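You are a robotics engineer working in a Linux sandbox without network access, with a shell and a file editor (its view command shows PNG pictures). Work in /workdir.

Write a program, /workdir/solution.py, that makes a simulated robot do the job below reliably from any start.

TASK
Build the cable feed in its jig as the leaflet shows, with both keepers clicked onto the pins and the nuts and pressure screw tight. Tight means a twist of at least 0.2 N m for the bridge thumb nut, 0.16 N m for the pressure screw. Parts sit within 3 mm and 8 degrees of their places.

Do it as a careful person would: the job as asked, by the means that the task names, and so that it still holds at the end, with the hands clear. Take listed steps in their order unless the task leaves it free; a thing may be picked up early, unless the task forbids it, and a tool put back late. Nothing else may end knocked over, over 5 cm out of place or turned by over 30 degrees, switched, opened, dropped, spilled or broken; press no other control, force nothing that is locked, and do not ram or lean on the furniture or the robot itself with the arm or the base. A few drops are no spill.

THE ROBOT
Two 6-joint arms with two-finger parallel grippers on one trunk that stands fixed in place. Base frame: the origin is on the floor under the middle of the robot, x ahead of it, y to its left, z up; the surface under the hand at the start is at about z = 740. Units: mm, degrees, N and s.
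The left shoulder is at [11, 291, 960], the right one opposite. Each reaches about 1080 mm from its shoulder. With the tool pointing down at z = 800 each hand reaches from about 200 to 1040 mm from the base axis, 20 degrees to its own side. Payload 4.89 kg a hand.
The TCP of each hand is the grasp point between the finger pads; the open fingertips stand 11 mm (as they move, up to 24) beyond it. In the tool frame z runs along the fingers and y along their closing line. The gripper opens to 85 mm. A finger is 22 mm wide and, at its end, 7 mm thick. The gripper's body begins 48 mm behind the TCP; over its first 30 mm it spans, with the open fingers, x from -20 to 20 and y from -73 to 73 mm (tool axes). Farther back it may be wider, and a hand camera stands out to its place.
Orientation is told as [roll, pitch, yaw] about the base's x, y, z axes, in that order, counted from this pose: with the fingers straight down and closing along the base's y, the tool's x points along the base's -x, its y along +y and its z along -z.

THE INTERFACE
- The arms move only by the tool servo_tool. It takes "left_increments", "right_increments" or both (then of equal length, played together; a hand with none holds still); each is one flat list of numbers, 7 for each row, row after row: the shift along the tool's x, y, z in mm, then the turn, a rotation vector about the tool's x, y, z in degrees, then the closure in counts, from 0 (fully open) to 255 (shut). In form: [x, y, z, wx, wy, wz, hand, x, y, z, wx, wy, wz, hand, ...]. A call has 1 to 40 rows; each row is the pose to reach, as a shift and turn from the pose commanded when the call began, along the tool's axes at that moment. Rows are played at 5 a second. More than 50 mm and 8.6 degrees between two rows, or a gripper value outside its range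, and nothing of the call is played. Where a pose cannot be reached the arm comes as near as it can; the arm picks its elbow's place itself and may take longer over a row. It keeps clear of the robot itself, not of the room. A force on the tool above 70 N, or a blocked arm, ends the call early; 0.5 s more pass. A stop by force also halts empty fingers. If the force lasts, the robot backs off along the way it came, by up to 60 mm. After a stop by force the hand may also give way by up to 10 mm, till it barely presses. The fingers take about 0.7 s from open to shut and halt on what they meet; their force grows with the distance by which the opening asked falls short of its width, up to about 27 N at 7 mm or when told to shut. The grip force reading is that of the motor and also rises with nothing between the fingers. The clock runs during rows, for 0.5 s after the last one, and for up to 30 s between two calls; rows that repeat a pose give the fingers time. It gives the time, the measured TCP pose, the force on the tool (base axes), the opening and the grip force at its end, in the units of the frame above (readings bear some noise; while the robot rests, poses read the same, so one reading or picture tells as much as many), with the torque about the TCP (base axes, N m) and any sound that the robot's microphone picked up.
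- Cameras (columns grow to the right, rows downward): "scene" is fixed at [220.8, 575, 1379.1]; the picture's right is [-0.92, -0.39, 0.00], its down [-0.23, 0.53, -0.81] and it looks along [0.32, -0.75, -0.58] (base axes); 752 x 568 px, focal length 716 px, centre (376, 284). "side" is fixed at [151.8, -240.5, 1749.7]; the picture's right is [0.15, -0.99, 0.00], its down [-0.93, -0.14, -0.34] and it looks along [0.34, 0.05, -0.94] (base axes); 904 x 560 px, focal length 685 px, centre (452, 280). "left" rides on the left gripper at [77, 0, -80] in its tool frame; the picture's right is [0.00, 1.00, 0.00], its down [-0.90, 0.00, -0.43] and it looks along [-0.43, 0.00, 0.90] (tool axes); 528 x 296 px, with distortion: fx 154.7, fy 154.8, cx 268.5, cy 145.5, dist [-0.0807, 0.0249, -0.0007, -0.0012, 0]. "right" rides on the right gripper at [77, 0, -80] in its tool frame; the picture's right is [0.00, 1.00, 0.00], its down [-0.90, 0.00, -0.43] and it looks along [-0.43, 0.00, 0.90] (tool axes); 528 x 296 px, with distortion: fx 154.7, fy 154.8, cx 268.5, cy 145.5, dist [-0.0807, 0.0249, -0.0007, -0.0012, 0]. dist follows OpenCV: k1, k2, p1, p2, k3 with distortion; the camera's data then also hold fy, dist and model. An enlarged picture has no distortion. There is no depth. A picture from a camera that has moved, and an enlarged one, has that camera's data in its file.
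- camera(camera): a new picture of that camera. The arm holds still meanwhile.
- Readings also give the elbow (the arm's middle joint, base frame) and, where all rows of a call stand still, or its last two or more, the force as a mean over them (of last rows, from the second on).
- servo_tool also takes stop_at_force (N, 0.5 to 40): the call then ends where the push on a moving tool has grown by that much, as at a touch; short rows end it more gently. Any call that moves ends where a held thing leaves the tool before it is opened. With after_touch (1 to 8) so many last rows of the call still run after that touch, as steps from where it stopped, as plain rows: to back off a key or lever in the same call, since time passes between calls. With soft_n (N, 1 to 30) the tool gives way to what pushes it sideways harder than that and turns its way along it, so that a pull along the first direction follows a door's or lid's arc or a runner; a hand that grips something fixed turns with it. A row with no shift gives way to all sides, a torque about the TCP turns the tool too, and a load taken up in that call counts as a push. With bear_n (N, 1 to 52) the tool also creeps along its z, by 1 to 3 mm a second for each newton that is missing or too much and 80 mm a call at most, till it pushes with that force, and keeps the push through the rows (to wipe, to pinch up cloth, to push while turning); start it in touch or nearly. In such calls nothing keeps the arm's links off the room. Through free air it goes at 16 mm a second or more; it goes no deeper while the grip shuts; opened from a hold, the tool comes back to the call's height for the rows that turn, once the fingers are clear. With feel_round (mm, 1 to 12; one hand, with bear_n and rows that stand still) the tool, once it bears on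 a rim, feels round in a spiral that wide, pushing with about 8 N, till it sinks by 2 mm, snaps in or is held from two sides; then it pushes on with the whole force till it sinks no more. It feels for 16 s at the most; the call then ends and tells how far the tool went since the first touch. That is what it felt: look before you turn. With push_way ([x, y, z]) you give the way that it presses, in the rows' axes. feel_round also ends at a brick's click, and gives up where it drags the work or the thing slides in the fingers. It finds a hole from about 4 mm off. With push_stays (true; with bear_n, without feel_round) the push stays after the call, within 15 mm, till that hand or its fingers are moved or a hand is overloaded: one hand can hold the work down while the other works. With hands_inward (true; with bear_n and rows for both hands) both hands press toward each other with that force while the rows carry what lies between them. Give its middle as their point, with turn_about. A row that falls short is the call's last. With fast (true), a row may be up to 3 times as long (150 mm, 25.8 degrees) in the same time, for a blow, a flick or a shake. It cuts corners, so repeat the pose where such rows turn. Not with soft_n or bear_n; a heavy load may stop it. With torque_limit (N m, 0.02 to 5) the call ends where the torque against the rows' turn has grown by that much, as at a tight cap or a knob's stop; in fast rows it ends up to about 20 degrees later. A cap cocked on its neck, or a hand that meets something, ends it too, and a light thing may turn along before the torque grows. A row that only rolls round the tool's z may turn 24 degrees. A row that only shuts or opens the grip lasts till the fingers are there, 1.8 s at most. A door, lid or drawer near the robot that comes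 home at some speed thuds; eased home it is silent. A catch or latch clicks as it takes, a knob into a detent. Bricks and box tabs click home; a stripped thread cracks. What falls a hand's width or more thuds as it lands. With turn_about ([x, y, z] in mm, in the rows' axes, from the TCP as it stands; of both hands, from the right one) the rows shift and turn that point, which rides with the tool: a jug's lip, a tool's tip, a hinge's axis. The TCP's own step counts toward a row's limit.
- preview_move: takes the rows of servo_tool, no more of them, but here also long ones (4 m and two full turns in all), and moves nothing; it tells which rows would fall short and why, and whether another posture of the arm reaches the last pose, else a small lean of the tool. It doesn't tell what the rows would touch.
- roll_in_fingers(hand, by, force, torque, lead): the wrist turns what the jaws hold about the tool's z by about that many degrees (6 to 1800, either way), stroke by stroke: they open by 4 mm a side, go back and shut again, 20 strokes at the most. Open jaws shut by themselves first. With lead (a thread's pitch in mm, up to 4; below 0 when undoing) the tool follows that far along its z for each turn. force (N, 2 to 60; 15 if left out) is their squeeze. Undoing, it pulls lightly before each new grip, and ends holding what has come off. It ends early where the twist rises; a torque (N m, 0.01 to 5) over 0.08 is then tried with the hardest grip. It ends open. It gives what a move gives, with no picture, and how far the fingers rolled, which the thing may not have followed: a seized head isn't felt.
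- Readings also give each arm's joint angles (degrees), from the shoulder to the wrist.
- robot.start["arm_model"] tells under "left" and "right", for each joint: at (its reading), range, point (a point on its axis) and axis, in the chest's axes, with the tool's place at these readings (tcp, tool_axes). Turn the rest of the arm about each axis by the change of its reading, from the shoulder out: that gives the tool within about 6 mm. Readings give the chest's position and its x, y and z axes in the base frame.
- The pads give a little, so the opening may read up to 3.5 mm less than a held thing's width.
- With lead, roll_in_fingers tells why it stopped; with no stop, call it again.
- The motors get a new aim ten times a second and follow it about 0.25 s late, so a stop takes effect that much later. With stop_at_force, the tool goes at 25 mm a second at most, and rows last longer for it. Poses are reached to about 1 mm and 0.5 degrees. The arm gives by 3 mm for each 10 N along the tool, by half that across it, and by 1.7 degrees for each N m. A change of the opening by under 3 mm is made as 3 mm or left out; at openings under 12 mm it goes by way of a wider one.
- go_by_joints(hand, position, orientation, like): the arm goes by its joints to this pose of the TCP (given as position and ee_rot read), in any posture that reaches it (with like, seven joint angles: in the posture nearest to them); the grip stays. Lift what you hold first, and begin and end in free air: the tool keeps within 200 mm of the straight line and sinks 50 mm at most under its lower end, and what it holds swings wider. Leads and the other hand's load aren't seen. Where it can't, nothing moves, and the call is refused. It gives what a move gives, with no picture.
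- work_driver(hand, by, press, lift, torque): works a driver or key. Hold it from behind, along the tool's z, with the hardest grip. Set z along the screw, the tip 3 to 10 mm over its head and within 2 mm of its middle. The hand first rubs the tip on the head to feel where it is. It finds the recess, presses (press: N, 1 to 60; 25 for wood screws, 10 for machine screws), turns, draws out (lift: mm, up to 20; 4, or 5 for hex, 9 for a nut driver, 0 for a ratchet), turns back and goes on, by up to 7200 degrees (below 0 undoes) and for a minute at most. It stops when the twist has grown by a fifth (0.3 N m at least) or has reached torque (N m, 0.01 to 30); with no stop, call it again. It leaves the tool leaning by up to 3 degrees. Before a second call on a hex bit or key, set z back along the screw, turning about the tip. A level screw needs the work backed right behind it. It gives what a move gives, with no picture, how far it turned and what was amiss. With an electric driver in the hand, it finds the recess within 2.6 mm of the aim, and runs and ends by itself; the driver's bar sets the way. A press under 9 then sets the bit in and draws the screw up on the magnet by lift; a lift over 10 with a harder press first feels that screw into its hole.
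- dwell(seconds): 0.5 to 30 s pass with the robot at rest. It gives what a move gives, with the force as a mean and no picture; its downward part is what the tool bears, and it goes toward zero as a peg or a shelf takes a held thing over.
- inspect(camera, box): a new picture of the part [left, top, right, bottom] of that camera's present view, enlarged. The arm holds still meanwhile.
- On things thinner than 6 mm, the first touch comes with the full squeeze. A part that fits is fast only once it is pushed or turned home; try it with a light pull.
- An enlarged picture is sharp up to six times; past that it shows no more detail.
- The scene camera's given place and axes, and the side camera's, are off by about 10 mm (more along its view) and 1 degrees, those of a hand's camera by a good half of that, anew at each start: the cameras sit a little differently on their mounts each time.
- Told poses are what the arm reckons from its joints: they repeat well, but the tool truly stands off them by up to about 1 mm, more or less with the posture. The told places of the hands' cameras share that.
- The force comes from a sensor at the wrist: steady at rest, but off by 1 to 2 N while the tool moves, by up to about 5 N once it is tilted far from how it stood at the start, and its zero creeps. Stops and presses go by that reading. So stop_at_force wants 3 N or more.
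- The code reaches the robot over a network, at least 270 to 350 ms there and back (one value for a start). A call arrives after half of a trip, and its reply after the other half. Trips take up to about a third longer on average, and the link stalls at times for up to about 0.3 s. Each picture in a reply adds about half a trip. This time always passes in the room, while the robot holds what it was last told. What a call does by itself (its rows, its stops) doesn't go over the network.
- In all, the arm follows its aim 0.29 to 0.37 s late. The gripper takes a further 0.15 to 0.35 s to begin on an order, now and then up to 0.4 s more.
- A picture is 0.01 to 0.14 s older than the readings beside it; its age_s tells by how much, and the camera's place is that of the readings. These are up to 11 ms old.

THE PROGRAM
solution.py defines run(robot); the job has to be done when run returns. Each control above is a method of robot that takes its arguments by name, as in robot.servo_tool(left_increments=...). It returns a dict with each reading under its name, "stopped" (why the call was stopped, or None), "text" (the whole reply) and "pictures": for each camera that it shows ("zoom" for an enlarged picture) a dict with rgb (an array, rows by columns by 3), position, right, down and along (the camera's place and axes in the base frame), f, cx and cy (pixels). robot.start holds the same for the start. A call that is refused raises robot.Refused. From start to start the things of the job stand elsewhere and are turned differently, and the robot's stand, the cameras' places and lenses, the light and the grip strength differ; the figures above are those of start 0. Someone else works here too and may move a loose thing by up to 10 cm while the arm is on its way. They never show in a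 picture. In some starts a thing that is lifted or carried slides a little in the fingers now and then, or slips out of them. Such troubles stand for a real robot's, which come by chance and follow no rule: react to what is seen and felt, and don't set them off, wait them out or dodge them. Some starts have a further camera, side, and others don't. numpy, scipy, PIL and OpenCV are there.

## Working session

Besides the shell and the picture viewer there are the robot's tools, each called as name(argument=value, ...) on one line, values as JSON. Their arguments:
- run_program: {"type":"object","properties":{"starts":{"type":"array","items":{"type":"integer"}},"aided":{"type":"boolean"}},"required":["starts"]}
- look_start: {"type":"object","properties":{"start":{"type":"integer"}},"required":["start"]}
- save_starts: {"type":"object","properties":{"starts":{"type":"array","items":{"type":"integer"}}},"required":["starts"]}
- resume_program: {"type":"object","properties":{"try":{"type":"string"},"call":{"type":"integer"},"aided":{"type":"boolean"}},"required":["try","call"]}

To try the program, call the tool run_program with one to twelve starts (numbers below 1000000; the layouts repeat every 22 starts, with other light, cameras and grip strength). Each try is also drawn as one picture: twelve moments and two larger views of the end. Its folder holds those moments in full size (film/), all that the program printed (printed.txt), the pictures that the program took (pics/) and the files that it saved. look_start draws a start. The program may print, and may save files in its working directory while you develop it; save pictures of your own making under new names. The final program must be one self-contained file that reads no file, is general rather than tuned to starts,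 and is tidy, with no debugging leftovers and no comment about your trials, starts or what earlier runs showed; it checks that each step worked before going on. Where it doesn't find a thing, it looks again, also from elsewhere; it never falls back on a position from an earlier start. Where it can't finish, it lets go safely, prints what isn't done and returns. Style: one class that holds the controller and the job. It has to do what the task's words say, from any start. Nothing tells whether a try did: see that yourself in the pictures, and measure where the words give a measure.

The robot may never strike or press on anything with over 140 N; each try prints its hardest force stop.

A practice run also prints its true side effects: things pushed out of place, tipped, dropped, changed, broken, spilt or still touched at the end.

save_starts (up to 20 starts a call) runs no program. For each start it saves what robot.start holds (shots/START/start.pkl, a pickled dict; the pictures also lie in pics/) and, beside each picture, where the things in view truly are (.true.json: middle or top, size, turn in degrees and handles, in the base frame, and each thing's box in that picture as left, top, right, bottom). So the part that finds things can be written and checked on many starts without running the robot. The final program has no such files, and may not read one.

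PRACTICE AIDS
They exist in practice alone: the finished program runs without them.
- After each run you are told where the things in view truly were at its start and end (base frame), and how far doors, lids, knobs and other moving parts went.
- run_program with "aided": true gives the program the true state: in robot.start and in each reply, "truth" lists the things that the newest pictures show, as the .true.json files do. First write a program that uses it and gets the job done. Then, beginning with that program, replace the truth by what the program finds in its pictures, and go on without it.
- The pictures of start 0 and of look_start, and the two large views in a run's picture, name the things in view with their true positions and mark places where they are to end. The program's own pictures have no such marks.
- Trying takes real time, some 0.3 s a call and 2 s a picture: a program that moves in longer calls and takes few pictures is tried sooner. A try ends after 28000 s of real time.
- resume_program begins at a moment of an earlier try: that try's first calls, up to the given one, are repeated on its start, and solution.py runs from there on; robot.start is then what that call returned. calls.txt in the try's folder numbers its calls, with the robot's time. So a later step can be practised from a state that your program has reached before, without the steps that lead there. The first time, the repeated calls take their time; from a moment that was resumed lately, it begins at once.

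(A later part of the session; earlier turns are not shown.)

```bash
cd /workdir && cat src/b_models.py && cat src/e_plan.py
```

```text
# ---------------------------------------------------------------- the bench, in the jig's frame
# The origin lies on the board under the jig's middle; x points away from the robot, y to its left.

SIDES = (-1, 1)
BOARD_HEIGHT = 757.0
TABLE_Z = -17.0
POST_Y, POST_TOP = 57.0, 130.0
PIN_Y, PIN_Z = 21.0, 31.5
WALL_X, WALL_TOP = 25.0, 44.0
BOARD = (-150.0, 120.0, -330.0, 330.0)


def jig_shape():
    """The jig's frame with the feed's base in it."""
    items = bulk(-43.4, 43.4, -79.4, 79.4, 0, 7) + oblong(-43.4, 43.4, -79.4, 79.4, 7)
    items += bulk(-33.5, 33.5, -69.5, 69.5, 0, 9) + oblong(-33.5, 33.5, -69.5, 69.5, 9)
    items += loop((-25, -25, 12), (-25, 25, 12), (-25, 25, 21), (-25, -25, 21)) + bulk(-11, 11, -2.5, 2.5, 0, 30)
    wall_top = [(11, 46), (25, 46), (25, 9), (21.4, 9), (21.4, 14.4), (14.6, 14.4), (14.6, 9), (11, 9)]
    for a, b in itertools.product(SIDES, SIDES):
        items += ring(2.9, (a * 38.9, b * 74.9, 7.3)) + bulk(a * 11, a * 25, b * 9, b * 46, 0, WALL_TOP)
        items += loop(*[(a * x, b * y, WALL_TOP) for x, y in wall_top])
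        items += line((a * 25, b * 46, 9), (a * 25, b * 46, WALL_TOP))
        for x in (a * 11, a * 25):
            items += ring(4.4, (x, b * PIN_Y, PIN_Z), 0) + line((x, b * 9, 37), (x, b * 9, WALL_TOP))
        inner, outer = b * PIN_Y + a * 10.5, b * PIN_Y + a * 13.4
        items += bulk(25, 30.5, inner, outer, 0, 35) + oblong(25, 30.5, inner, outer, 35)
        items += line((30.5, inner, 20.3), (30.5, inner, 35)) + line((30.5, outer, 9), (30.5, outer, 35))
    for a in SIDES:
        items += bulk(a * 11, a * 25, -46, 46, 0, 37) + bulk(-11, 11, a * 39.5, a * 46, 0, 30)
        for x in (11, 14.6, 21.4, 25):
            items += line((a * x, -9, 37), (a * x, 9, 37))
        for y in (2.5, 39.5, 46):
            items += line((-10, a * y, 30), (10, a * y, 30))
        post = (0, a * POST_Y, 0)
        items += rod(5, 9, 105, post) + rod(4, 105, 129, post, rims=(False, False)) + ring(3, post + POST_TOP * Z)
        y = a * PIN_Y
        items += bulk(25, 30.5, y - 10.5, y + 10.5, 0, 20.3) + line((30.5, y - 10.5, 20.3), (30.5, y + 10.5, 20.3))
    return shape(items)


def holders_shape():
    """The pegs, cradles and sockets that are fixed on the board."""
    items = rod(11.5, 0, 20, (2, -300, 0))
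    for a in SIDES:
        for y in (-130, -185, -240):
            items += rod(4.5, 0, 11, (a * 28.5 - 3.5, y, 0))
        for y in (124, 191, 269):
            items += bulk(-107, -83, y + a * 13.5, y + a * 18.5, 0, 6)
        for x, y in itertools.product((-4, 31), (125, 175)):
            items += bulk(x - 3, x + 3, y + a * 4.5, y + a * 9, 0, 14)
    for y in (235, 293):
        items += bulk(-17, -3, y - 14.5, y + 14.5, 0, 8.5) + bulk(52.5, 67.5, y - 18.5, y + 18.5, 0, 8.5)
    return shape(items)


JIG = jig_shape()
HOLDERS = holders_shape()
FIXTURES = [(JIG, np.eye(4)), (HOLDERS, np.eye(4))]
PIN_LANE = [(shape(bulk(-130, -WALL_X, -52, 52, 22, 200)), np.eye(4))]
FLOORS = [(shape(bulk(*BOARD, -60, -2) + bulk(-900, 900, -900, 900, -90, TABLE_Z - 2)), np.eye(4))]


# ---------------------------------------------------------------- the gripper, in the tool's frame

DOWN = np.diag([-1.0, 1.0, -1.0])


def finger_reach(width):
    """How far the fingertips stand beyond the TCP at this opening."""
    return np.sqrt(57.15 ** 2 - (width / 2 - 5.5) ** 2) - 32.95


@functools.lru_cache(maxsize=None)
def gripper(width):
    """The hand at an opening: its whole body with points on its surface, its jaws, and all of it but the camera."""
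    tip, half = finger_reach(width), width / 2
    fingers, links = [], []
    for a in SIDES:
        fingers += bulk(-11, 11, a * half, a * (half + 6.5), tip - 37.5, tip)
        fingers += bulk(-7.5, 7.5, a * half, a * (half + 13.5), tip - 37.5, tip - 6)
        links += bulk(-19.5, 19.5, a * (half + 1), a * (half + 30), -48, tip - 37.5)
        links += bulk(-15, 15, a * (half + 20), a * min(half + 50, 73), -48, tip - 46)
    rest = bulk(-20, 20, -73, 73, -80, -48) + bulk(-30, 30, -45, 45, -104, -66) + rod(45, -200, -104)
    rest += bulk(-56, -29, -18, 18, -122, -85)
    camera = bulk(63, 100, -22, 22, -118, -85)
    body = shape(fingers + links + rest + camera)
    body.skin = np.vstack([skin(shape(fingers), 3.5), skin(shape(links + rest + camera), 9)])
    body.jaws, body.screen = shape(fingers + links), shape(fingers + links + rest)
    return body


# ---------------------------------------------------------------- the parts, each turned as it is when fitted

def roller_items(stubs):
    items = rod(17.45 if stubs else 17.9, -9.9, 9.9, axis=0)
    for a in SIDES:
        items += ring(12.9, a * 9.9 * X, 0) + ring(8.3, a * 9.9 * X, 0)
        items += rod(4, a * 9.9, a * 20, axis=0) if stubs else ring(4.1, a * 9.9 * X, 0)
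    return items


def pin_items():
    return (rod(7.8, -38, -24, axis=0) + rod(3.7, -24, 25.8, axis=0, rims=(False, True))
            + rod(2.7, 25.8, 32.2, axis=0, rims=(False, False)) + rod(3.2, 32.2, 36.5, axis=0) + ring(2.5, 38 * X, 0))


def keeper_items():
    items = bulk(-2.4, 2.4, -9.9, 9.9, -7.6, 19.5) + oblong(-2.4, 2.4, -9.9, 9.9, 19.5)
    fork = [(9.9, 19.5), (9.9, -19), (3.1, -19), (3.1, -7.6), (0, -7.6)]
    for b in SIDES:
        items += bulk(-2.4, 2.4, b * 3.1, b * 9.9, -19, -7.6) + line((-2.4, b * 9.9, -19), (2.4, b * 9.9, -19))
        for a in SIDES:
            items += line(*[(a * 2.4, b * y, z) for y, z in fork])
    return items


def sleeve_items():
    return rod(9.9, -27, 27) + ring(5.4, 27 * Z) + ring(5.4, -27 * Z)


def guide_items():
    return block(-2.85, 2.85, -13.8, 13.8, -16.7, 16.7) + ring(8.6, 2.85 * X, 0) + ring(8.6, -2.85 * X, 0)


def bushing_items():
    return rod(10.9, 3, 12) + rod(6.7, -12, 3) + ring(5.2, 12 * Z) + ring(5.2, -12 * Z)


def nut_items():
    return rod(12.8, -5, 8) + rod(7, -8, -5) + ring(4.4, 8 * Z) + ring(4.4, -8 * Z)


def yoke_items():
    items = block(-23, 23, -70, 70, -8, 8)
    window = [(0, 19.7), (10.8, 19.7), (10.8, 4.5), (20.7, 4.5), (20.7, 0)]
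    for a in SIDES:
        items += rod(3, 8, 15, 26 * a * Y) + ring(7.3, (0, a * POST_Y, 8)) + ring(7.3, (0, a * POST_Y, -8))
        items += oblong(-10.8, 10.8, -19.7, 19.7, -8)[a + 1:a + 3]
        for b in SIDES:
            items += line(*[(a * x, b * y, 8) for x, y in window])
    return items


def hood_items():
    items = block(-16, 16, -33, 33, -10, 10) + oblong(-11.5, 11.5, -19.5, 19.5, -10)
    return items + ring(3.5, (0, 26, -10)) + ring(3.5, (0, -26, -10))


def bridge_items():
    items = block(-13, 13, -70, 70, -5, 5) + rod(11, 5, 8.7) + ring(4, 8.7 * Z)
    return items + [ring(4.3, (0, a * POST_Y, b * 5))[0] for a in SIDES for b in SIDES]


def screw_items():
    t = np.radians(np.arange(0, 360, 5))
    radius = 19.7 - 2.8 * (1 - np.cos(6 * t))
    items = rod(14, -7, 7, rims=(False, False)) + rod(8.7, -13, -7) + rod(3.8, -31.7, -13)
    for z in (-7, 7):
        items += loop(*np.c_[radius * np.cos(t), radius * np.sin(t), np.full(len(t), z)])
    return items + [rod(3.5, -7, 7, turn(Z * 60 * k) @ (16 * X))[0] for k in range(6)]


def hold(width, closing, tips, approach, cost, fits):
    """A grip on a part: the tool's pose in the part's frame when its fingertips meet at the given point."""
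    frame = np.column_stack([np.cross(closing, approach), closing, approach])
    return Record(width=width, tool=pose(tips - finger_reach(width) * approach, frame), cost=cost, fits=fits,
                  free=None, onward={})


def fitting_holds(width, closing, *tips):
    """The grips that a part can be fitted with, the deep and central ones being the best."""
    return [hold(width, closing, np.array(at), -Z, 0.6 * (at[2] - tips[0][2]) + 0.15 * abs(at[1]), True) for at in tips]


def passing_holds(*sites):
    """Grips from all sides on sites, each a width, a closing line and a middle, by which a part can be handed over."""
    holds = []
    for site, lean, aside, depth in itertools.product(sites, range(0, 360, 15), (0, -6, 6), (10, 6, 3.5, 1.8)):
        width, closing, middle = site
        approach = turn(closing * lean) @ np.roll(closing, 1)
        tips = middle + depth * approach + aside * np.cross(closing, approach)
        holds += [hold(width, a * closing, tips, approach, 0.3 * (10 - depth) + 0.2 * abs(aside), False) for a in SIDES]
    return holds


def alike(kind, A, B):
    """The angle between two poses of a part, but for the turns that leave it the same."""
    relative = A[:3, :3].T @ B[:3, :3]
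    twins = kind.twins[:, :3, :3]
    if kind.axis is None:
        return np.degrees(np.arccos(np.clip((np.einsum("nij,ij->n", twins, relative).max() - 1) / 2, -1, 1)))
    return np.degrees(np.arccos(np.clip((twins @ kind.axis @ (relative @ kind.axis)).max(), -1, 1)))


def resting_poses(kind):
    """The ways in which a part can lie on a level surface at the origin."""
    poses, step = [], 180 / np.ceil(kind.radius / 1.9)
    for up, yaw in itertools.product(kind.rests, np.arange(0, 360, step)):
        T = pose(R=turn(Z * yaw) @ swing(up, Z))
        if all(alike(kind, T, other) > 0.4 * step for other in poses):
            poses.append(shifted(T, -Z * carry(T, kind.body.skin)[:, 2].min()))
    return poses


def part_kind(name, items, colours, rests, seats, holds, sites, hover, drop=0.0, catch=0.0, twist=0.0, way=-Z,
              axis=None, turns=(Z * 180,), homes=()):
    """A kind of part.

    Rests are its directions that may point up when it lies loose; homes are the places that the holders have for it.
    It goes into its seats along its way, from as far off as hover, and is let go as far off as drop.
    A snap or a thread takes it as far off as catch; a thread is tight from twist (N m) on.
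    Turns, and any turn about its axis, leave it the same.
    """
    body = shape(items, 1.0)
    body.skin = skin(body, 3)
    spins = [np.eye(3)] if axis is None else [turn(axis * 15 * k) for k in range(24)]
    kind = Record(name=name, body=body, outline=shape(items, 2.5), radius=np.linalg.norm(body.skin, axis=1).max(),
                  twins=np.array([pose(R=turn(vector) @ R) for vector in (0 * Z, *turns) for R in spins]), axis=axis,
                  colours=colours.split(), rests=rests, holds=fitting_holds(*holds), catches=passing_holds(*sites),
                  seats=[pose(seat) for seat in seats], homes=[pose(home) for home in homes],
                  hover=hover, drop=drop, catch=catch, twist=twist, way=way)
    kind.lying = resting_poses(kind)
    return kind


def both(x, y, z):
    return [(x, y, z), (x, -y, z)]


ROLLER = part_kind(
    "lower roller", roller_items(False), "grey black red", rests=(Z, X), seats=both(0, PIN_Y, 30.2),
    holds=(20, X, (0, 0, 7), (0, 0, 10)), sites=[(36, Y, 0 * Z)], hover=39, drop=8, axis=X)
PIN = part_kind(
    "axle pin", pin_items(), "grey black", rests=((-1, 0, 13), X), seats=both(-0.5, PIN_Y, 31),
    holds=(16, Y, (-36.5, 0, -6), (-36.5, 0, -3.5)), sites=[(8, Y, 10 * X), (8, Y, -10 * X), (16, Y, -33 * X)],
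    hover=70, catch=53, way=X, axis=X, turns=(), homes=[(14, 125, 13), (14, 175, 13)])
KEEPER = part_kind(
    "pin keeper", keeper_items(), "yellow", rests=(Z, X, Y, -Z), seats=both(28.2, PIN_Y, 41.7),
    holds=(20, Y, (0, 0, 6)), sites=[(20, Y, -9 * Z), (5, X, -7 * Z), (20, Y, 12 * Z), (38.5, Z, 0 * Z)],
    hover=30, catch=4, homes=[(-9.5, 235, 19.5), (-9.5, 293, 19.5)])
SLEEVE = part_kind(
    "spring sleeve", sleeve_items(), "blue", rests=(Z, X), seats=both(0, POST_Y, 37),
    holds=(20, X, (0, 0, 15), (0, 0, 20)), sites=[(20, X, -13 * Z), (54, Z, 0 * Z)],
    hover=128, drop=10, axis=Z, turns=(X * 180,))
GUIDE = part_kind(
    "cable guide", guide_items(), "copper", rests=(Z, X, Y), seats=[(18, 0, 46.8), (-18, 0, 46.8)],
    holds=(5.7, X, (0, 0, 8)), sites=[(27.6, Y, -10 * Z), (5.7, X, -10 * Z), (33.4, Z, 0 * Z)],
    hover=22, drop=7.5, turns=(Z * 180, X * 180, Y * 180), homes=[(60, 235, 17), (60, 293, 17)])
YOKE = part_kind(
    "roller yoke", yoke_items(), "grey black", rests=(Z, -Z, X), seats=[(0, 0, 72)],
    holds=(46, X, (0, 0, -4), (0, 0, 0)), sites=[(46, X, 40 * Y), (16, Z, 44 * Y + 12 * X)], hover=74)
TOP_ROLLER = part_kind(
    "top roller", roller_items(True), "grey black red", rests=(Z, (14, 0, 10)), seats=[(0, 0, 74.6)],
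    holds=(20, X, (0, 0, 7), (0, 0, 10)), sites=[(35, Y, 0 * Z)], hover=31, axis=X)
BUSHING = part_kind(
    "post bushing", bushing_items(), "copper", rests=(Z, -Z, (15, 0, 4)), seats=both(0, POST_Y, 77.8),
    holds=(22, X, (0, 0, 4.5), (0, 0, 7)), sites=[(13.4, X, -8 * Z), (22, X, 7.5 * Z)],
    hover=73, catch=17, axis=Z, turns=())
HOOD = part_kind(
    "roller hood", hood_items(), "red", rests=(Z, -Z, X, Y), seats=[(0, 0, 90.6)],
    holds=(32, X, (0, 0, -4), (0, 0, 2), *both(0, 15, -4), *both(0, 15, 2)),
    sites=[(32, X, 26 * Y), (20, Z, 24 * Y + 6 * X), (66, Y, 0 * Z)], hover=23)
BRIDGE = part_kind(
    "feed bridge", bridge_items(), "black", rests=(Z, -Z, X), seats=[(0, 0, 111.2)],
    holds=(26, X, (0, 0, -3.5), (0, 0, -1)), sites=[(26, X, 40 * Y), (10, Z, 36 * Y + 4 * X)],
    hover=33, homes=[(85, -185, 11)])
NUT = part_kind(
    "thumb nut", nut_items(), "yellow", rests=(Z, -Z, X), seats=both(0, POST_Y, 124.2),
    holds=(26, X, (0, 0, -3), (0, 0, 1)), sites=[(26, X, -5 * Z), (16, Z, 0 * Z)],
    hover=23, catch=7, twist=0.2, axis=Z, turns=())
SCREW = part_kind(
    "pressure screw", screw_items(), "black", rests=(Z, -Z, (25, 0, 13)), seats=[(0, 0, 132.6)],
    holds=(35, Y, (0, 0, -6), (0, 0, -2)), sites=[(8, X, -24 * Z), (35, Y, 0 * Z)],
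    hover=27, catch=9.5, twist=0.16, turns=[Z * 60 * k for k in range(1, 6)])

LEAFLET = (ROLLER, PIN, KEEPER, SLEEVE, GUIDE, YOKE, TOP_ROLLER, BUSHING, HOOD, BRIDGE, NUT, SCREW)
STEPS = [(kind, seat) for kind in LEAFLET for seat in kind.seats]
LOOKALIKES = ((BRIDGE,), (YOKE,), (SCREW,), (HOOD,), (SLEEVE,), (ROLLER, TOP_ROLLER), (PIN,), (NUT, KEEPER),
              (BUSHING, GUIDE))
CARRIERS = {TOP_ROLLER.name: YOKE, HOOD.name: YOKE, SCREW.name: BRIDGE}
PITCH = 1.25


# ---------------------------------------------------------------- planning grips and ways

TRAVEL_Z = 160.0
STAND_OFF = 45.0
WRIST_BACK, WRIST_RANGE = 242.0, 520.0


def upright(tips, yaw=0.0):
    """The pose of the open tool that points down with its fingertips at a point."""
    return pose(np.array(tips) + finger_reach(85) * Z, turn(Z * yaw) @ DOWN)


def backed(T, by):
    """A tool pose drawn back along the fingers."""
    return T @ pose(-by * Z)


def attitude(T):
    """A tool pose as position, lean and yaw, so that poses can be blended."""
    lean = swing(-Z, T[:3, 2])
    level = lean.T @ T[:3, :3] @ DOWN
    return np.r_[T[:3, 3], turn_of(lean), np.degrees(np.arctan2(level[1, 0], level[0, 0]))]


def between(A, B, stride, twist=8.0):
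    """Poses from A to B, at most a stride and a twist apart."""
    a, b = attitude(A), attitude(B)
    shift, lean, yaw = map(np.linalg.norm, np.split(b - a, (3, 6)))
    n = int(max(shift / stride, (lean + yaw) / twist)) + 1
    return [pose(x[:3], turn(x[3:6]) @ turn(Z * x[6]) @ DOWN) for x in np.linspace(a, b, n + 1)[1:]]


def leans_and_yaws(poses):
    """How far each of many tool poses leans, and how far it is turned about the vertical."""
    level = poses[:, :3, :3] @ DOWN
    yaws = np.arctan2(level[:, 1, 0] - level[:, 0, 1], level[:, 0, 0] + level[:, 1, 1])
    return np.degrees(np.arccos(np.clip(level[:, 2, 2], -1, 1))), np.degrees(yaws)


def spun_like(kind, T, like):
    """A part's pose, turned about the part's own axis of symmetry to be as near as it can to another."""
    if kind.axis is None:
        return T
    return pose(T[:3, 3], swing(like[:3, :3] @ kind.axis, T[:3, :3] @ kind.axis) @ like[:3, :3])


def heights_of(taken):
    """How high the large things beside the board may rise over each cell of the grid."""
    depth = CELL * cv2.distanceTransform(on_table(taken).astype(np.uint8), cv2.DIST_L2, 5)
    return TABLE_Z + np.where(depth > 0, np.minimum(1.8 * depth + 5, 280), -20).astype(np.float32)


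def height_at(heights, points):
    cells = np.round((points[:, :2] - (GRID_X[0], GRID_Y[0])) / CELL).astype(int)
    return heights[tuple(np.clip(cells, 0, np.array(heights.shape) - 1).T)]


def room_for(T, width, obstacles, heights):
    """The least distance of the hand, at a pose and an opening, from the things round it and from its bounds.

    The wrist has to stay within a range to either side of the jig, or the forearm could meet a wall.
    """
    points = carry(T, gripper(round(width)).skin)
    return min(clearance(points, obstacles, 6.0), 0.5 * (points[:, 2] - height_at(heights, points)).min() + 1,
               WRIST_RANGE - abs(backed(T, WRIST_BACK)[1, 3]))


def receptions(kind, grip, width):
    """The ways in which a second hand can take a part that the first holds with this grip, the easiest first.

    Yields its hold and its pose in the first hand's frame.
    """
    options = [(hold, grip @ twin @ hold.tool) for hold in kind.holds for twin in kind.twins]
    options = [(hold, T) for hold, T in options if angle(T[:3, 2], Z) > 70]
    shut, open_ = ([(gripper(round(width + play)), np.eye(4))] for play in (0, 9))
    for hold, T in sorted(options, key=lambda option: option[0].cost + angle(option[1][:3, 2], Z) / 15)[:60]:
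        coming, holding = gripper(round(hold.width + 10)).skin, gripper(round(hold.width)).skin
        if (all(clearance(carry(backed(T, by), coming), shut, 4) > 2 for by in (0, 12, 30))
                and all(clearance(carry(pose(Z * by) @ T, holding), open_, 4) > 2 for by in (0, 12, 30))):
            yield hold, T


def meetings(kind, grip, width, side):
    """The ways of passing a part on from the hand on one side, both hands leaning alike from above.

    Yields the taking hand's hold, its pose in the giving hand's frame, and the giving hand's pose.
    """
    for hold, relative in itertools.islice(receptions(kind, grip, width), 4):
        down, across = unit(Z + relative[:3, 2]), unit(Z - relative[:3, 2])
        for heading in (0, 25, -25, 50, -50):
            toward = turn(Z * heading) @ (Y * -side)
            R = np.column_stack([toward, -Z, np.cross(toward, -Z)]) @ np.array([across, down, np.cross(across, down)])
            offer = pose((-110, side * 60, 240) - 20 * R[:, 2], R)
            if max(abs(attitude(T)[6]) for T in (offer, offer @ relative)) < 125:
                yield hold, relative, offer


def is_free(kind, hold):
    """Whether the hand in a hold keeps off the part, but for its pads."""
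    if hold.free is None:
        hold.free = clearance(carry(hold.tool, gripper(round(hold.width)).skin), [(kind.body, np.eye(4))]) > -0.7
    return hold.free


def onward_cost(kind, hold, side):
    """How awkward it is for the hand on one side to pass a part on from a hold."""
    if side not in hold.onward:
        costs = (other.cost / 2 + max(angle(T[:3, 2], Z) - 90, 0) / 5
                 for other, T, _ in meetings(kind, inverse(hold.tool), hold.width, side))
        hold.onward[side] = next(costs, np.inf)
    return hold.onward[side]


def plan_grasps(part, purpose, side, obstacles, heights):
    """The best ways of taking a part in order to "fit", "pass" or "shift" it: holds, tool poses and openings."""
    kind = part.kind
    holds = kind.holds if purpose == "fit" else kind.catches
    tools = (part.pose @ kind.twins[:, None] @ np.array([hold.tool for hold in holds])).reshape(-1, 4, 4)
    leans, yaws = leans_and_yaws(tools)
    costs = np.tile([hold.cost for hold in holds], len(kind.twins)) + leans / 8 + np.abs(yaws) / 60
    costs += 12 * np.abs(tools[:, 2, 1]) * (purpose != "fit")
    bottom = carry(part.pose, kind.body.skin)[:, 2].min()
    costs[(leans > 52) | (np.abs(yaws) > 112) | (tools[:, 2, 3] < bottom + 12)] = np.inf
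    plans, tried = [], set()
    for i in np.argsort(costs):
        hold, T = holds[i % len(holds)], tools[i]
        if not np.isfinite(costs[i]) or len(tried) > 1500 or sum(plan.cost < costs[i] for plan in plans) > 2:
            break
        mark = (T.round(1) + 0.0).tobytes()
        if mark in tried:
            continue
        tried.add(mark)
        least = room_for(T, hold.width, obstacles, heights) if is_free(kind, hold) else 0
        cost = costs[i] + (onward_cost(kind, hold, side) if purpose == "pass" and least > 1.5 else 0)
        if least <= 1.5 or not np.isfinite(cost):
            continue
        way = [backed(T, by) for by in (0, 10, 25)] + [shifted(backed(T, STAND_OFF), Z * by) for by in (0, 40, 100)]
        for play in (14, 8):
            room = min(least, *(room_for(step, hold.width + play, obstacles, heights) for step in way))
            if room > 1.5:
                plans.append(Record(hold=hold, tool=T, opening=hold.width + play,
                                    cost=cost + 2 * max(4 - room, 0) + (14 - play) / 4))
    return sorted(plans, key=lambda plan: plan.cost)


def free_spot(kind, obstacles, heights, side):
    """A spot on the ground with room for a part and the hand, as near to the board's end on one side as may be."""
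    def merit(spot):
        near = spot + np.array([[0, 0, 8], [0, 0, 40], [0, 0, 100]])
        rim = spot + (kind.radius + 25) * np.array([X, -X, Y, -Y])
        if (ground(rim[:, 0], rim[:, 1]) != spot[2]).any() or height_at(heights, rim).max() > TABLE_Z:
            return -np.inf
        return clearance(near, obstacles, kind.radius + 55) - np.linalg.norm(spot - (-70, side * 200, 0)) / 30

    spots = [np.array([x, y, ground(x, y)]) for x in range(-110, 190, 15) for y in range(-420, 421, 15) if abs(y) > 90]
    return max(spots, key=merit)


def laying_pose(load, spot, heading, obstacles, heights):
    """The tool pose, turned to about a heading, that lays a held part on a spot; it rests there if there is room."""
    kind = load.kind
    twins = kind.twins[::1 if kind.axis is None else 2]
    poses = np.array([shifted(T @ twin, spot) for T in kind.lying for twin in twins])
    tools = poses @ inverse(load.grip)
    leans, yaws = leans_and_yaws(tools)
    uprightness = (poses[:, 2, :3] @ kind.twins[:, :3, 2].T).max(1)
    for i in np.argsort(leans + np.abs(yaws - heading) / 10 - 9 * uprightness):
        if leans[i] < 50 and abs(yaws[i]) < 105 and room_for(tools[i], load.width + 9, obstacles, heights) > 1.5:
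            return tools[i]
    depth = max(carry(load.grip, kind.body.skin)[:, 2].max(), finger_reach(load.width) + 2)
    return pose(spot + depth * Z, DOWN)
```

```bash
cd /workdir && cat src/d_spot.py src/d_search.py src/c_edges.py
```

```text
# ---------------------------------------------------------------- recognising loose parts

def ground(x, y):
    """The height of the board or the table."""
    return np.where((x > BOARD[0]) & (x < BOARD[1]) & (y > BOARD[2]) & (y < BOARD[3]), 0.0, TABLE_Z)


def float_of(kind, T):
    """How high a part at a pose stands over the ground."""
    points = carry(T, kind.body.skin)
    return (points[:, 2] - ground(points[:, 0], points[:, 1])).min()


def put_down(kind, T):
    """A seen pose, set exactly on the ground or in its holder if it nearly rests there."""
    R = T[:3, :3]
    if kind.axis is not None:
        axis = R @ kind.axis
        level = unit(np.cross(Z, axis + 1e-6 * X))
        R = np.roll(np.column_stack([axis, level, np.cross(axis, level)]), kind.axis.argmax(), 1)
    for home in kind.homes:
        if gap(home, T)[0] < 5 and alike(kind, home, T) < 14:
            return pose((*T[:2, 3], home[2, 3]))
    up = max((R @ twin[:3, :3] @ unit(rest) for twin in kind.twins for rest in kind.rests), key=lambda up: up[2])
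    T = pose(T[:3, 3], swing(up, Z) @ R if angle(up, Z) < 8 else R)
    return shifted(T, -Z * float_of(kind, T)) if abs(float_of(kind, T)) < 3 else T


def likeliest(finds):
    return max(finds, key=lambda find: find.score)


def finds_of(views, kind, poses, reach, grain, screens=()):
    """Searches for a part at and round some poses; gives a find for each, the best first."""
    return [Record(kind=kind, pose=T, score=score)
            for score, T in search(views, kind.outline, poses, reach, kind.colours, grain, screens)]


def settle(views, find, grain, screens=FIXTURES):
    """Fits a find that is nearly right to the edges in the views."""
    T, _ = refine(views, find.kind.body, find.pose, [8, 8, 8, 15, 15, 15], grain * np.array([3, 2, 1.5, 1]), screens)
    return finds_of(views, find.kind, [T], 0, grain, screens)[0]


def climb(views, find, grain):
    """Tilts, turns and lifts a find for as long as that makes it score better."""
    twist = min(12, 300 / find.kind.radius)
    for _ in range(6):
        T = find.pose
        tries = [pose(T[:3, 3], turn(a * axis) @ T[:3, :3]) for axis in (X * 9, Y * 9, Z * twist / 2) for a in SIDES]
        tries += [shifted(T, a * Z * rise) for a in SIDES for rise in (3, 8)]
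        better = finds_of(views, find.kind, tries, 4 * grain, grain)[0]
        if better.score < find.score + 0.005:
            break
        find = better
    return likeliest([find, settle(views, find, grain)])


def recognise(views, kind, spot, reach, grain, hints=(), propped=False):
    """The likeliest find of a part that lies near a spot, flat or maybe propped up; hints are poses worth trying."""
    poses = [shifted(T, (*spot, ground(*spot))) for T in kind.lying]
    for outward in (X, -X, Y, -Y):
        brink = ground(*(spot + kind.radius * outward[:2])) < ground(*(spot - kind.radius * outward[:2]))
        if brink:
            poses += [shifted(T, (*spot, TABLE_Z - ground(*spot))) for T in kind.lying]
        if brink or propped:
            for T, tilt in itertools.product(kind.lying, (12, 24, 36)):
                T = pose((*spot, 0), turn(np.cross(Z, outward) * tilt) @ T[:3, :3])
                poses.append(shifted(T, -Z * float_of(kind, T)))
    leads = []
    for find in finds_of(views, kind, poses, reach, grain):
        if len(leads) < 3 and all(alike(kind, find.pose, other.pose) > 25 for other in leads):
            leads.append(find)
    if leads[0].score > 0.35:
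        leads = [climb(views, find, grain) for find in leads]
    for hint in [*hints, *kind.homes]:
        if np.linalg.norm(hint[:2, 3] - spot) < reach + 10:
            leads.append(settle(views, finds_of(views, kind, [hint], 5, grain, FIXTURES)[0], grain))
            leads[-1].score += 0.08
    return likeliest(leads)


def polish(views, find):
    """Fits a find closely to near views; the part is taken to rest squarely unless the views say otherwise."""
    kind = find.kind
    T, found = refine(views, kind.body, find.pose, [3, 3, 3, 8, 8, 8], FINE, FIXTURES)
    for tilt in (X * 9, X * -9, Y * 9, Y * -9) * (found < 0.75):
        start = pose(find.pose[:3, 3], turn(tilt) @ find.pose[:3, :3])
        T, found = max((T, found), refine(views, kind.body, start, [6, 6, 6, 12, 12, 12], (4, 3, 2, *FINE), FIXTURES),
                       key=lambda fit: fit[1])
    rested, kept = refine(views, kind.body, put_down(kind, T), [3, 3, 0.4, 0.3, 0.3, 5], (2, *FINE), FIXTURES)
    return Record(kind=kind, pose=put_down(kind, rested) if kept > found - 0.08 else T, score=find.score, found=found)


def right_way_up(views, find):
    """Fits a find and its upside-down double; gives the one for which the edges found outweigh those missed the more."""
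    def evidence(fit):
        shown = 0
        for view in views:
            back = inverse(view.eye)
            hiding = [(screen, back @ place) for screen, place in [view.hand, *FIXTURES]]
            shown += seen_edges(view, fit.kind.body, back @ fit.pose, hiding)[3].sum()
        return shown * (fit.found - 0.45)

    fit = polish(views, find)
    double = polish(views, Record(kind=fit.kind, pose=fit.pose @ spin(Y * 180), score=fit.score))
    return max(fit, double, key=evidence)


def insight(body, T, camera, screens):
    """How well the edges that a camera sees tell a body's place: the information matrix of its shifts."""
    eye, shown = camera[:3, 3], True
    points, ways = contour(body, carry(inverse(T), eye))
    for screen, at in [(body, T), *screens]:
        shown &= open_to(screen, carry(inverse(at) @ T, points), carry(inverse(at), eye))
    normals = np.cross(unit(carry(T, points) - eye), ways @ T[:3, :3].T)[shown]
    return normals.T @ normals + 0.01 * np.eye(3)


def in_fingers(views, load, tool, screens):
    """Where the views show a held part, which may have slid and turned between the pads, and how well they show it."""
    kind, pads = load.kind, tool @ pose((finger_reach(load.width) - 6) * Z)
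    expected, step = tool @ load.grip, min(8, 130 / kind.radius)
    slides = [pads @ nudge((0, 0, z, 0, tilt, 0)) @ inverse(pads) @ expected
              for z in np.arange(-4.5, 9.1, 1.5) for tilt in step * np.arange(-(27 // step), 27 // step + 1)]
    leads = finds_of(views, kind, [spun_like(kind, T, expected) for T in slides], 6, 0.7, screens)[:3]
    starts = [(shifted(expected, aside * tool[:3, 1]), 0.04 - 0.02 * abs(aside)) for aside in (0, -1.1, 1.1)]
    finds = []
    for start, favour in starts + [(lead.pose, 0) for lead in leads]:
        T, found = refine(views, kind.body, start, [2, 1, 2, 0.7, 4, 0.7], (1.8, *FINE), screens, tool[:3, :3])
        score = finds_of(views, kind, [T], 0, 0.4, screens)[0].score
        finds.append(Record(pose=spun_like(kind, T, expected), found=found, score=score + found + favour))
    print("   fits", [(round(f.found, 2), round(f.score, 2)) for f in finds])  # DEV
    return likeliest(finds)


def silhouette(view, body, T):
    """The pixels of a view that a body covers."""
    mask = np.zeros(view.size[::-1], np.uint8)
    boxes = list(zip(body.low, body.high))
    for radius, centre, axis, half in body.rods:
        boxes.append([centre + a * np.where(np.eye(3)[axis], half, 0.9 * radius) for a in SIDES])
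    for low, high in boxes:
        corners = carry(inverse(view.eye) @ T, list(itertools.product(*zip(low, high))))
        if corners[:, 2].min() > 10:
            cv2.fillConvexPoly(mask, cv2.convexHull(np.round(project(view, corners)).astype(np.int32)), 1)
    return mask


def disc(size):
    return cv2.getStructuringElement(cv2.MORPH_ELLIPSE, (int(size) | 1, int(size) | 1))


CELL = 3.0
GRID_X, GRID_Y = np.arange(-270, 301, CELL), np.arange(-480, 481, CELL)


def erase(views, body, T, colours):
    """Strikes a known thing's colours out of the survey views."""
    for view in views:
        view.free &= (cv2.dilate(silhouette(view, body, T), disc(5)) == 0) | ~np.isin(view.colours, colours)


def gather(views, masks, height, unseen=0.0):
    """The mean of the views' masks on the grid, at a height over the ground."""
    total, count = 0, 0
    for view, mask in zip(views, masks):
        pixels, shown = from_above(view, GRID_X, GRID_Y, ground(GRID_X[:, None], GRID_Y) + height)
        shown &= sample(view.hidden, pixels) == 0
        total, count = total + shown * sample(mask.astype(np.float32), pixels), count + shown
    return np.where(count > 0, total / np.maximum(count, 1), unseen)


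def keep_out(views):
    """The cells of the grid that are taken by large things beside the board, or lie beyond the table."""
    taken = gather(views, [~np.isin(view.colours, ("wood", "mat")) for view in views], 0, 1.0) > 0.5
    taken = (taken & (ground(GRID_X[:, None], GRID_Y) < 0)).astype(np.uint8)
    taken = binary_fill_holes(cv2.morphologyEx(taken, cv2.MORPH_CLOSE, disc(3))).astype(np.uint8)
    return cv2.morphologyEx(taken, cv2.MORPH_OPEN, disc(54 / CELL))


def on_table(taken):
    return taken * (GRID_X[:, None] > -190)


def leads_for(views, kind, taken, most):
    """Spots where the views show patches of a part's colours that nothing else explains."""
    heat = gather(views, [np.isin(view.colours, kind.colours) & view.free for view in views], 12).astype(np.float32)
    barred = (cv2.dilate(taken, disc(3)) > 0) | (cv2.blur(heat * on_table(taken), (13, 13)) > 0.06)
    heat = cv2.GaussianBlur(heat * ~barred, (0, 0), 0.35 * kind.radius / CELL)
    peaks = np.argwhere((heat == cv2.dilate(heat, disc(1.2 * kind.radius / CELL))) & (heat > 0.06))
    peaks = peaks[np.argsort(-heat[tuple(peaks.T)])[:most]]
    return [np.array([GRID_X[i], GRID_Y[j]]) for i, j in peaks]


def best_views(views, spot, radius):
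    """The three views that show a spot most directly."""
    def awkwardness(view):
        point = np.array([*spot, 10.0])
        ahead = carry(inverse(view.eye), point)
        pixel, room = project(view, ahead), min(radius, 30) * view.f / ahead[2]
        inside = (pixel > room).all() and (pixel < view.size - room).all()
        back = inverse(view.hand[1])
        clear = open_to(view.hand[0], carry(back, [point]), carry(back, view.eye[:3, 3]), 2)[0]
        return angle(view.eye[:3, 3] - point, Z) + 100 * (not (inside and clear))

    ranked = sorted(views, key=awkwardness)
    return ranked[:1] + [view for view in ranked[1:3] if awkwardness(view) < 100]


def overlap(a, b):
    """Whether two finds claim the same room."""
    return (gap(a.pose, b.pose)[0] < 12
            or clearance(carry(a.pose, a.kind.body.skin[::5]), [(b.kind.body, b.pose)]) < -4)


def take_stock(views, wanted, fitted, least):
    """The wanted loose parts that survey views show with at least some score, and the cells that large things take."""
    smalls = [coarse(view, view.point, 1.0) for view in views]
    for small, view in zip(smalls, views):
        small.hidden = cv2.dilate(silhouette(small, *view.hand), disc(5))
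        small.free = small.hidden == 0
    erase(smalls, JIG, np.eye(4), ("grey", "black", "red"))
    erase(smalls, HOLDERS, np.eye(4), ("grey",))
    for part in fitted:
        erase(smalls, part.kind.body, part.pose, part.kind.colours + ["grey", "black"])
    taken = keep_out(smalls)
    parts = []
    for group in LOOKALIKES:
        missing = [kind for kind in wanted if kind in group]
        kinds = [kind for kind in group if kind in missing]
        if not kinds:
            continue
        spots = [home[:2, 3] for kind in kinds for home in kind.homes]
        spots += [spot for spot in leads_for(smalls, kinds[0], taken, len(missing) + 2)
                  if all(np.linalg.norm(spot - home) > 9 for home in spots)]
        readings = [{kind.name: recognise(best_views(views, spot, kind.radius), kind, spot, 8 + 0.35 * kind.radius, 1.2)
                     for kind in kinds} for spot in spots]
        things, table = list(parts), []
        for reading in sorted(readings, key=lambda reading: -likeliest(reading.values()).score):
            print("   ", [(f.kind.name, f.pose[:3, 3].round(), round(f.score, 2)) for f in reading.values()]) if VERBOSE else 0  # DEV
            if not any(overlap(likeliest(reading.values()), thing) for thing in things):
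                things.append(likeliest(reading.values()))
                table.append([reading[kind.name] for kind in missing])
        scores = np.reshape([[find.score for find in row] for row in table], (-1, len(missing)))
        for i, j in zip(*linear_sum_assignment(np.maximum(scores, least), maximize=True)):
            if scores[i, j] > least:
                parts.append(table[i][j])
                parts[-1].pose = put_down(missing[j], parts[-1].pose)
                erase(smalls, missing[j].body, table[i][j].pose, missing[j].colours + ["grey", "black"])
    return parts, taken
VERBOSE = False  # DEV


# ---------------------------------------------------------------- searching pictures for shapes

def coarse(view, point, grain):
    """The view shrunk to about `grain` mm a pixel at a point, with a map of its edges for each of eight normals."""
    shrink = max(1.0, grain * view.f / carry(inverse(view.eye), point)[2])
    width = 24 * round(view.size[0] / shrink / 24)
    if width not in view.smaller:
        k = width / view.size[0]
        rgb = cv2.resize(view.rgb, None, fx=k, fy=k, interpolation=cv2.INTER_AREA).astype(np.float32)
        down, right = np.gradient(np.log(cv2.GaussianBlur(rgb, (0, 0), 0.6) + 25), axis=(0, 1))
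        maps = []
        for t in np.arange(8) * np.pi / 8:
            c, s = np.cos(t), np.sin(t)
            slope = np.linalg.norm(right * c + down * s, axis=2)
            step = np.round(np.array([s, c]) * 1.2).astype(int)
            crest = (slope >= np.roll(slope, step, (0, 1))) & (slope > np.roll(slope, -step, (0, 1)))
            slope = crest * np.maximum(slope - np.linalg.norm(down * c - right * s, axis=2), 0)
            strength = (slope ** 2 / (slope ** 2 + EDGE_SLOPE ** 2)).astype(np.float32)
            maps.append(np.minimum(3 * cv2.GaussianBlur(strength, (0, 0), 1.2), 1)
                        - 2 * cv2.GaussianBlur(strength, (0, 0), 6))
        view.smaller[width] = Record(rgb=rgb, eye=view.eye, f=view.f * k, centre=(view.centre + 0.5) * k - 0.5,
                                     size=np.array(rgb.shape[1::-1]), edges=np.array(maps),
                                     colours=colour_names(rgb, view.wood))
    return view.smaller[width]


def rays(view, pixels):
    """Directions, in the camera's frame, of the rays through pixels."""
    return np.concatenate([(pixels - view.centre) / view.f, np.ones_like(pixels[..., :1])], -1)


def stencil(view, body, T, screens):
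    """Where to read a view's maps for a body at a pose: map numbers, pixels, weights and a score to begin with.

    Maps 0 to 7 hold edges; map 8 holds the body's colour, which counts for it inside its outline, against it outside.
    """
    _, pixels, normals, length = seen_edges(view, body, T, screens)
    if len(pixels) < 8:
        return None
    layers = np.round(np.arctan2(normals[:, 1], normals[:, 0]) * 8 / np.pi).astype(int) % 8
    beside = np.vstack([pixels + 2.2 * normals, pixels - 2.2 * normals])
    back = inverse(T)
    inside = np.isfinite(entry(body, back[:3, 3], rays(view, beside) @ back[:3, :3].T, 0))
    shares = np.where(inside, 1 / max(inside.sum(), 1), -1 / max((~inside).sum(), 1))
    plenty = (length.sum() / body.usual) ** 0.6
    return (np.r_[layers, np.full(len(beside), 8)], np.vstack([pixels, beside]),
            np.r_[plenty * length / length.sum(), COLOUR_WEIGHT * shares], 0.2 * (1 - plenty))


def search(views, body, poses, reach, colours=(), grain=1.0, screens=()):
    """Slides each pose level by up to `reach` and scores it on the views; gives (score, pose) pairs, best first."""
    steps = np.arange(-int(reach / grain / 1.5), int(reach / grain / 1.5) + 1) * grain * 1.5
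    shifts = np.stack(np.meshgrid(steps, steps, [0]), -1).reshape(-1, 3)
    scores = np.zeros((len(poses), len(shifts)))
    for view in views:
        view = coarse(view, poses[0][:3, 3], grain)
        colour = np.isin(view.colours, colours)
        border = int(3 * reach / grain) + 8
        maps = np.concatenate([view.edges, colour[None]], dtype=np.float32)
        maps = np.pad(maps, ((0, 0), (border, border), (border, border)))
        strides = np.array([1, maps.shape[2]])
        back = inverse(view.eye)
        hiding = [(screen, back @ place) for screen, place in screens]
        for score, T in zip(scores, poses):
            marks = stencil(view, body, back @ T, hiding)
            if marks:
                layers, pixels, weights, base = marks
                moves = project(view, carry(back, T[:3, 3] + shifts)) - project(view, carry(back, T[:3, 3]))
                moves = np.clip(np.round(moves), 4 - border, border - 4).astype(int) @ strides
                spots = layers * maps[0].size + (np.round(pixels).astype(int) + border) @ strides
                score += (base + maps.ravel()[moves[:, None] + spots] @ weights) / len(views)
    found = [(score.max(), shifted(T, shifts[score.argmax()])) for score, T in zip(scores, poses)]
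    return sorted(found, key=lambda pair: -pair[0])


def refine(views, body, T, slack, spreads, screens=(), axes=np.eye(3)):
    """Fits a body's pose to views, within a slack of shifts and turns along the axes.

    Screens are (shape, pose) pairs. Gives the pose and the share of the body's edges that was found.
    """
    def moved(x):
        return pose(T[:3, 3] + axes @ x[:3], turn(axes @ x[3:]) @ T[:3, :3])

    backs = [inverse(view.eye) for view in views]
    hiding = [[(screen, back @ place) for screen, place in [*screens, view.hand]] for view, back in zip(views, backs)]
    x, found = fit_edges(views, body, lambda x: [back @ moved(x) for back in backs], [0] * 6, slack, spreads, hiding)
    return moved(x), found


def find_jig(view):
    """The jig's pose in a view whose place is only roughly known, and the share of its edges that was found."""
    guesses = [pose(Z * z, turn(Z * twist)) for z in range(-32, 33, 8) for twist in (-4, 0, 4)]
    fits = [refine([view], JIG, T, [20, 20, 20, 2, 2, 5], (4, 3, 2, 1.5, 1, 0.6))
            for _, T in search([view], JIG, guesses, 48, grain=1.5)[:4]]
    return max(fits, key=lambda fit: fit[1])


def reconcile(views, jigs):
    """The corrections of the camera's pose on the hand and of the jig's pose that make views of the jig agree.

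    Jigs are the poses at which the views show it. Also gives the share of its edges that was found.
    """
    def place(x):
        return [inverse(view.eye @ nudge(x[:6])) @ nudge(x[6:]) for view in views]

    def misses(x):
        return np.ravel([carry(view.eye @ T, corners) - carry(seen, corners)
                         for view, T, seen in zip(views, place(x), jigs)])

    corners, slack = JIG.points[::150], [15, 15, 25, 2, 2, 2, 50, 50, 20, 0.2, 0.2, 9]
    hiding = [[(view.hand[0], inverse(view.eye) @ view.hand[1])] for view in views]
    x = least_squares(misses, np.zeros(12), loss="soft_l1").x
    x, found = fit_edges(views, JIG, place, x, slack, (1.5, 1, 0.7, 0.5), hiding)
    return nudge(x[:6]), nudge(x[6:]), found


def from_above(view, xs, ys, z):
    """The view's colours laid on a level grid (rows along x), and where the view shows the grid at all."""
    points = np.stack(np.broadcast_arrays(xs[:, None], ys, z), -1)
    ahead = carry(inverse(view.eye), points)
    pixels = project(view, ahead)
    shown = (ahead[..., 2] > 1) & (pixels >= 0).all(-1) & (pixels <= view.size - 1).all(-1)
    return pixels, shown


def chroma(rgb):
    """Redness, blueness and brightness, as logarithms."""
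    logs = np.log(np.asarray(rgb, np.float32) + 6)
    return np.stack([logs[..., 0] - logs[..., 1], logs[..., 2] - logs[..., 1], logs.mean(-1)], -1)


COLOUR_WEIGHT = 0.6
SHADES = {"wood": [(0, 0), (0.05, -0.08), (0.1, -0.14)], "mat": [(-0.35, 0.13), (-0.27, 0.08), (-0.16, 0.02)],
          "grey": [(-0.17, 0.3), (-0.1, 0.2)], "red": [(0.8, 0.05), (0.4, 0.15), (0.9, -0.2)],
          "copper": [(0.25, -0.3), (0.35, -0.5), (0.48, -0.65)], "blue": [(-0.7, 0.85), (-0.4, 0.65)],
          "yellow": [(0.05, -0.38), (0.13, -0.6), (0.22, -0.9)]}


def colour_names(rgb, wood):
    """The name of each pixel's colour, judged against the board's wood."""
    colours = chroma(cv2.GaussianBlur(rgb, (0, 0), 0.6)) - wood
    names, shades = zip(*[(name, shade) for name, listed in SHADES.items() for shade in listed])
    named = np.array(names)[((colours[..., None, :2] - np.float32(shades)) ** 2).sum(-1).argmin(-1)]
    return np.where((named == "grey") & (colours[..., 2] < -0.55), "black", named)


def find_board(view):
    """The pose of the jig's frame, from the wooden board that stands out warm against the mat; else None."""
    cell, (x0, x1, y0, y1) = 4.0, BOARD
    below = view.eye[:3, 3] + view.eye[:3, 2] * (BOARD_HEIGHT - view.eye[2, 3]) / view.eye[2, 2]
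    xs, ys = np.arange(-400, 401, cell), np.arange(-600, 601, cell)
    inner = np.ones((int((x1 - x0) / cell), int((y1 - y0) / cell)), np.float32)
    rim = 1 - np.pad(inner, 6)
    kernel = np.pad(inner, 6) / inner.sum() - rim / rim.sum()
    best = None
    for yaw in range(-24, 25, 3):
        frame = pose(below, turn(Z * yaw))
        pixels, shown = from_above(Record(**{**vars(view), "eye": inverse(frame) @ view.eye}), xs, ys, 0)
        colours = sample(chroma(view.rgb), pixels)
        warmth = colours[..., 0] - 0.5 * colours[..., 1]
        warmth = np.where(shown & (warmth < 0.6), np.clip(warmth, -0.15, 0.3), 0).astype(np.float32)
        scores = cv2.filter2D(warmth, -1, kernel, borderType=cv2.BORDER_CONSTANT)
        i, j = np.unravel_index(scores.argmax(), scores.shape)
        if best is None or scores[i, j] > best.score:
            within = (np.abs(xs - xs[i]) < 110)[:, None] & (np.abs(ys - ys[j]) < 300) & shown
            best = Record(score=scores[i, j], wood=np.median(colours[within], 0),
                          pose=frame @ pose((xs[i] - (x0 + x1) / 2, ys[j] - (y0 + y1) / 2, 0)))
    return best if best.score > 0.12 else None


# ---------------------------------------------------------------- fitting shapes to pictures

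EDGE_SLOPE = 0.02
FINE = (1.2, 0.8, 0.5, 0.35)


def make_view(picture):
    """A picture with its told camera pose and the smoothed logarithm of its colours."""
    u, _, vt = np.linalg.svd(np.stack([picture["right"], picture["down"], picture["along"]], 1))
    rgb = np.asarray(picture["rgb"])
    return Record(rgb=rgb, told=pose(picture["position"], u @ vt), f=float(picture["f"]),
                  centre=np.array([picture["cx"], picture["cy"]]) - 0.5, size=np.array(rgb.shape[1::-1]), smaller={},
                  smooth=np.log(cv2.GaussianBlur(rgb.astype(np.float32), (0, 0), 0.8) + 25))


def project(view, points):
    """Pixels of points given in the camera's frame."""
    return view.centre + view.f * points[..., :2] / np.maximum(points[..., 2:], 1.0)


def sample(image, pixels):
    pixels = pixels.astype(np.float32)
    return cv2.remap(image, pixels[..., 0], pixels[..., 1], cv2.INTER_LINEAR, borderMode=cv2.BORDER_REPLICATE)


def seen_edges(view, body, T, screens=()):
    """The edge points that show when T takes the body to the camera's frame.

    Screens are (shape, pose in the camera's frame) of whatever may stand in the way.
    Gives the points in the body's frame, their pixels, the normals there and the edges' foreshortening.
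    """
    eye = inverse(T)[:3, 3]
    points, ways = contour(body, eye)
    ahead = carry(T, points)
    pixels = project(view, ahead)
    keep = (ahead[:, 2] > 15) & (pixels > 3).all(1) & (pixels < view.size - 4).all(1)
    keep[keep] = open_to(body, points[keep], eye)
    for screen, place in screens:
        back = inverse(place)
        keep[keep] = open_to(screen, carry(back, ahead[keep]), back[:3, 3], -0.05)
    tangent = project(view, carry(T, points[keep] + 0.1 * ways[keep])) - pixels[keep]
    length = np.linalg.norm(tangent, axis=1) * ahead[keep, 2] / (0.1 * view.f)
    return points[keep], pixels[keep], unit(tangent)[:, ::-1] * (1, -1), np.minimum(length, 1.0)


def contrast(view, pixels, normals, reach):
    """How strong an edge is at each whole pixel along each normal, from 0 to 1, and its raw slope."""
    steps = np.arange(-reach - 1, reach + 2)[None, :, None]
    along = (normals[:, ::-1] * (1, -1))[:, None]
    before, on, after = (sample(view.smooth, pixels[:, None] + steps * normals[:, None] + k * along)
                         for k in (-1.5, 0, 1.5))
    mean = (before + on + after) / 3
    slope = np.linalg.norm(mean[:, 2:] - mean[:, :-2], axis=2) / 2
    aslant = np.linalg.norm(after - before, axis=2)[:, 1:-1] / 3
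    slope = np.maximum(slope - 0.7 * aslant, 0)
    return slope ** 2 / (slope ** 2 + EDGE_SLOPE ** 2), slope


def nearest_edges(view, pixels, normals, spread):
    """Offset along each normal to the likeliest edge, and how much that edge is worth."""
    reach = int(min(2.2 * spread + 2, 45))
    strength, slope = contrast(view, pixels, normals, reach)
    left, mid, right = slope[:, :-2], slope[:, 1:-1], slope[:, 2:]
    peak = (mid >= left) & (mid > right)
    offsets = np.arange(1 - reach, reach) + np.clip((right - left) / (2 * (2 * mid - left - right) + 1e-9), -0.5, 0.5)
    worth = peak * strength[:, 1:-1] * np.exp(-0.5 * (offsets / spread) ** 2)
    best = np.arange(len(pixels)), (worth * (mid + 1e-6) ** 0.3).argmax(1)
    return offsets[best], worth[best]


def fit_edges(views, body, place, start, slack, spreads, screens):
    """Finds the numbers x for which place(x)[i] lays the body's edges on those in views[i].

    Slack holds the numbers' likely distances from zero; spreads (mm) are the widths of successive searches.
    Gives x and the share of the edges that was found.
    """
    x, slack, found = np.array(start, float), np.asarray(slack, float), 0.0
    for spread in spreads:
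        poses = place(x)
        moved = [place(x + 1e-3 * step) for step in np.eye(len(x))]
        slopes, misses, worths, scales, shown = [], [], [], [], []
        for i, view in enumerate(views):
            points, pixels, normals, length = seen_edges(view, body, poses[i], screens[i])
            if len(points) < 5:
                continue
            grain = np.median(carry(poses[i], points)[:, 2]) / view.f
            width = max(spread / grain, 1.2)
            offsets, worth = nearest_edges(view, pixels, normals, width)
            others = np.array([m[i] for m in moved])
            ahead = points @ others[:, :3, :3].transpose(0, 2, 1) + others[:, None, :3, 3]
            slopes.append(((project(view, ahead) - pixels) * normals).sum(2).T * 1e3 * grain)
            misses.append(offsets * grain)
            worths.append(worth * length)
            scales.append(np.full(len(points), 0.5 * width * grain))
            shown.append(length)
        if not slopes:
            return x, 0.0
        J, miss, worth, scale = map(np.concatenate, (slopes, misses, worths, scales))
        step = np.zeros(len(x))
        for _ in range(5):
            weight = worth / (1 + ((miss - J @ step) / scale) ** 2) / (3 * scale) ** 2 * min(body.step, 3) / 3
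            normal = J.T @ (weight[:, None] * J) + np.diag(slack ** -2.0)
            step = np.linalg.solve(normal, J.T @ (weight * miss) - x / slack ** 2)
        x = x + step
        found = worth.sum() / np.concatenate(shown).sum()
    return x, float(found)
```

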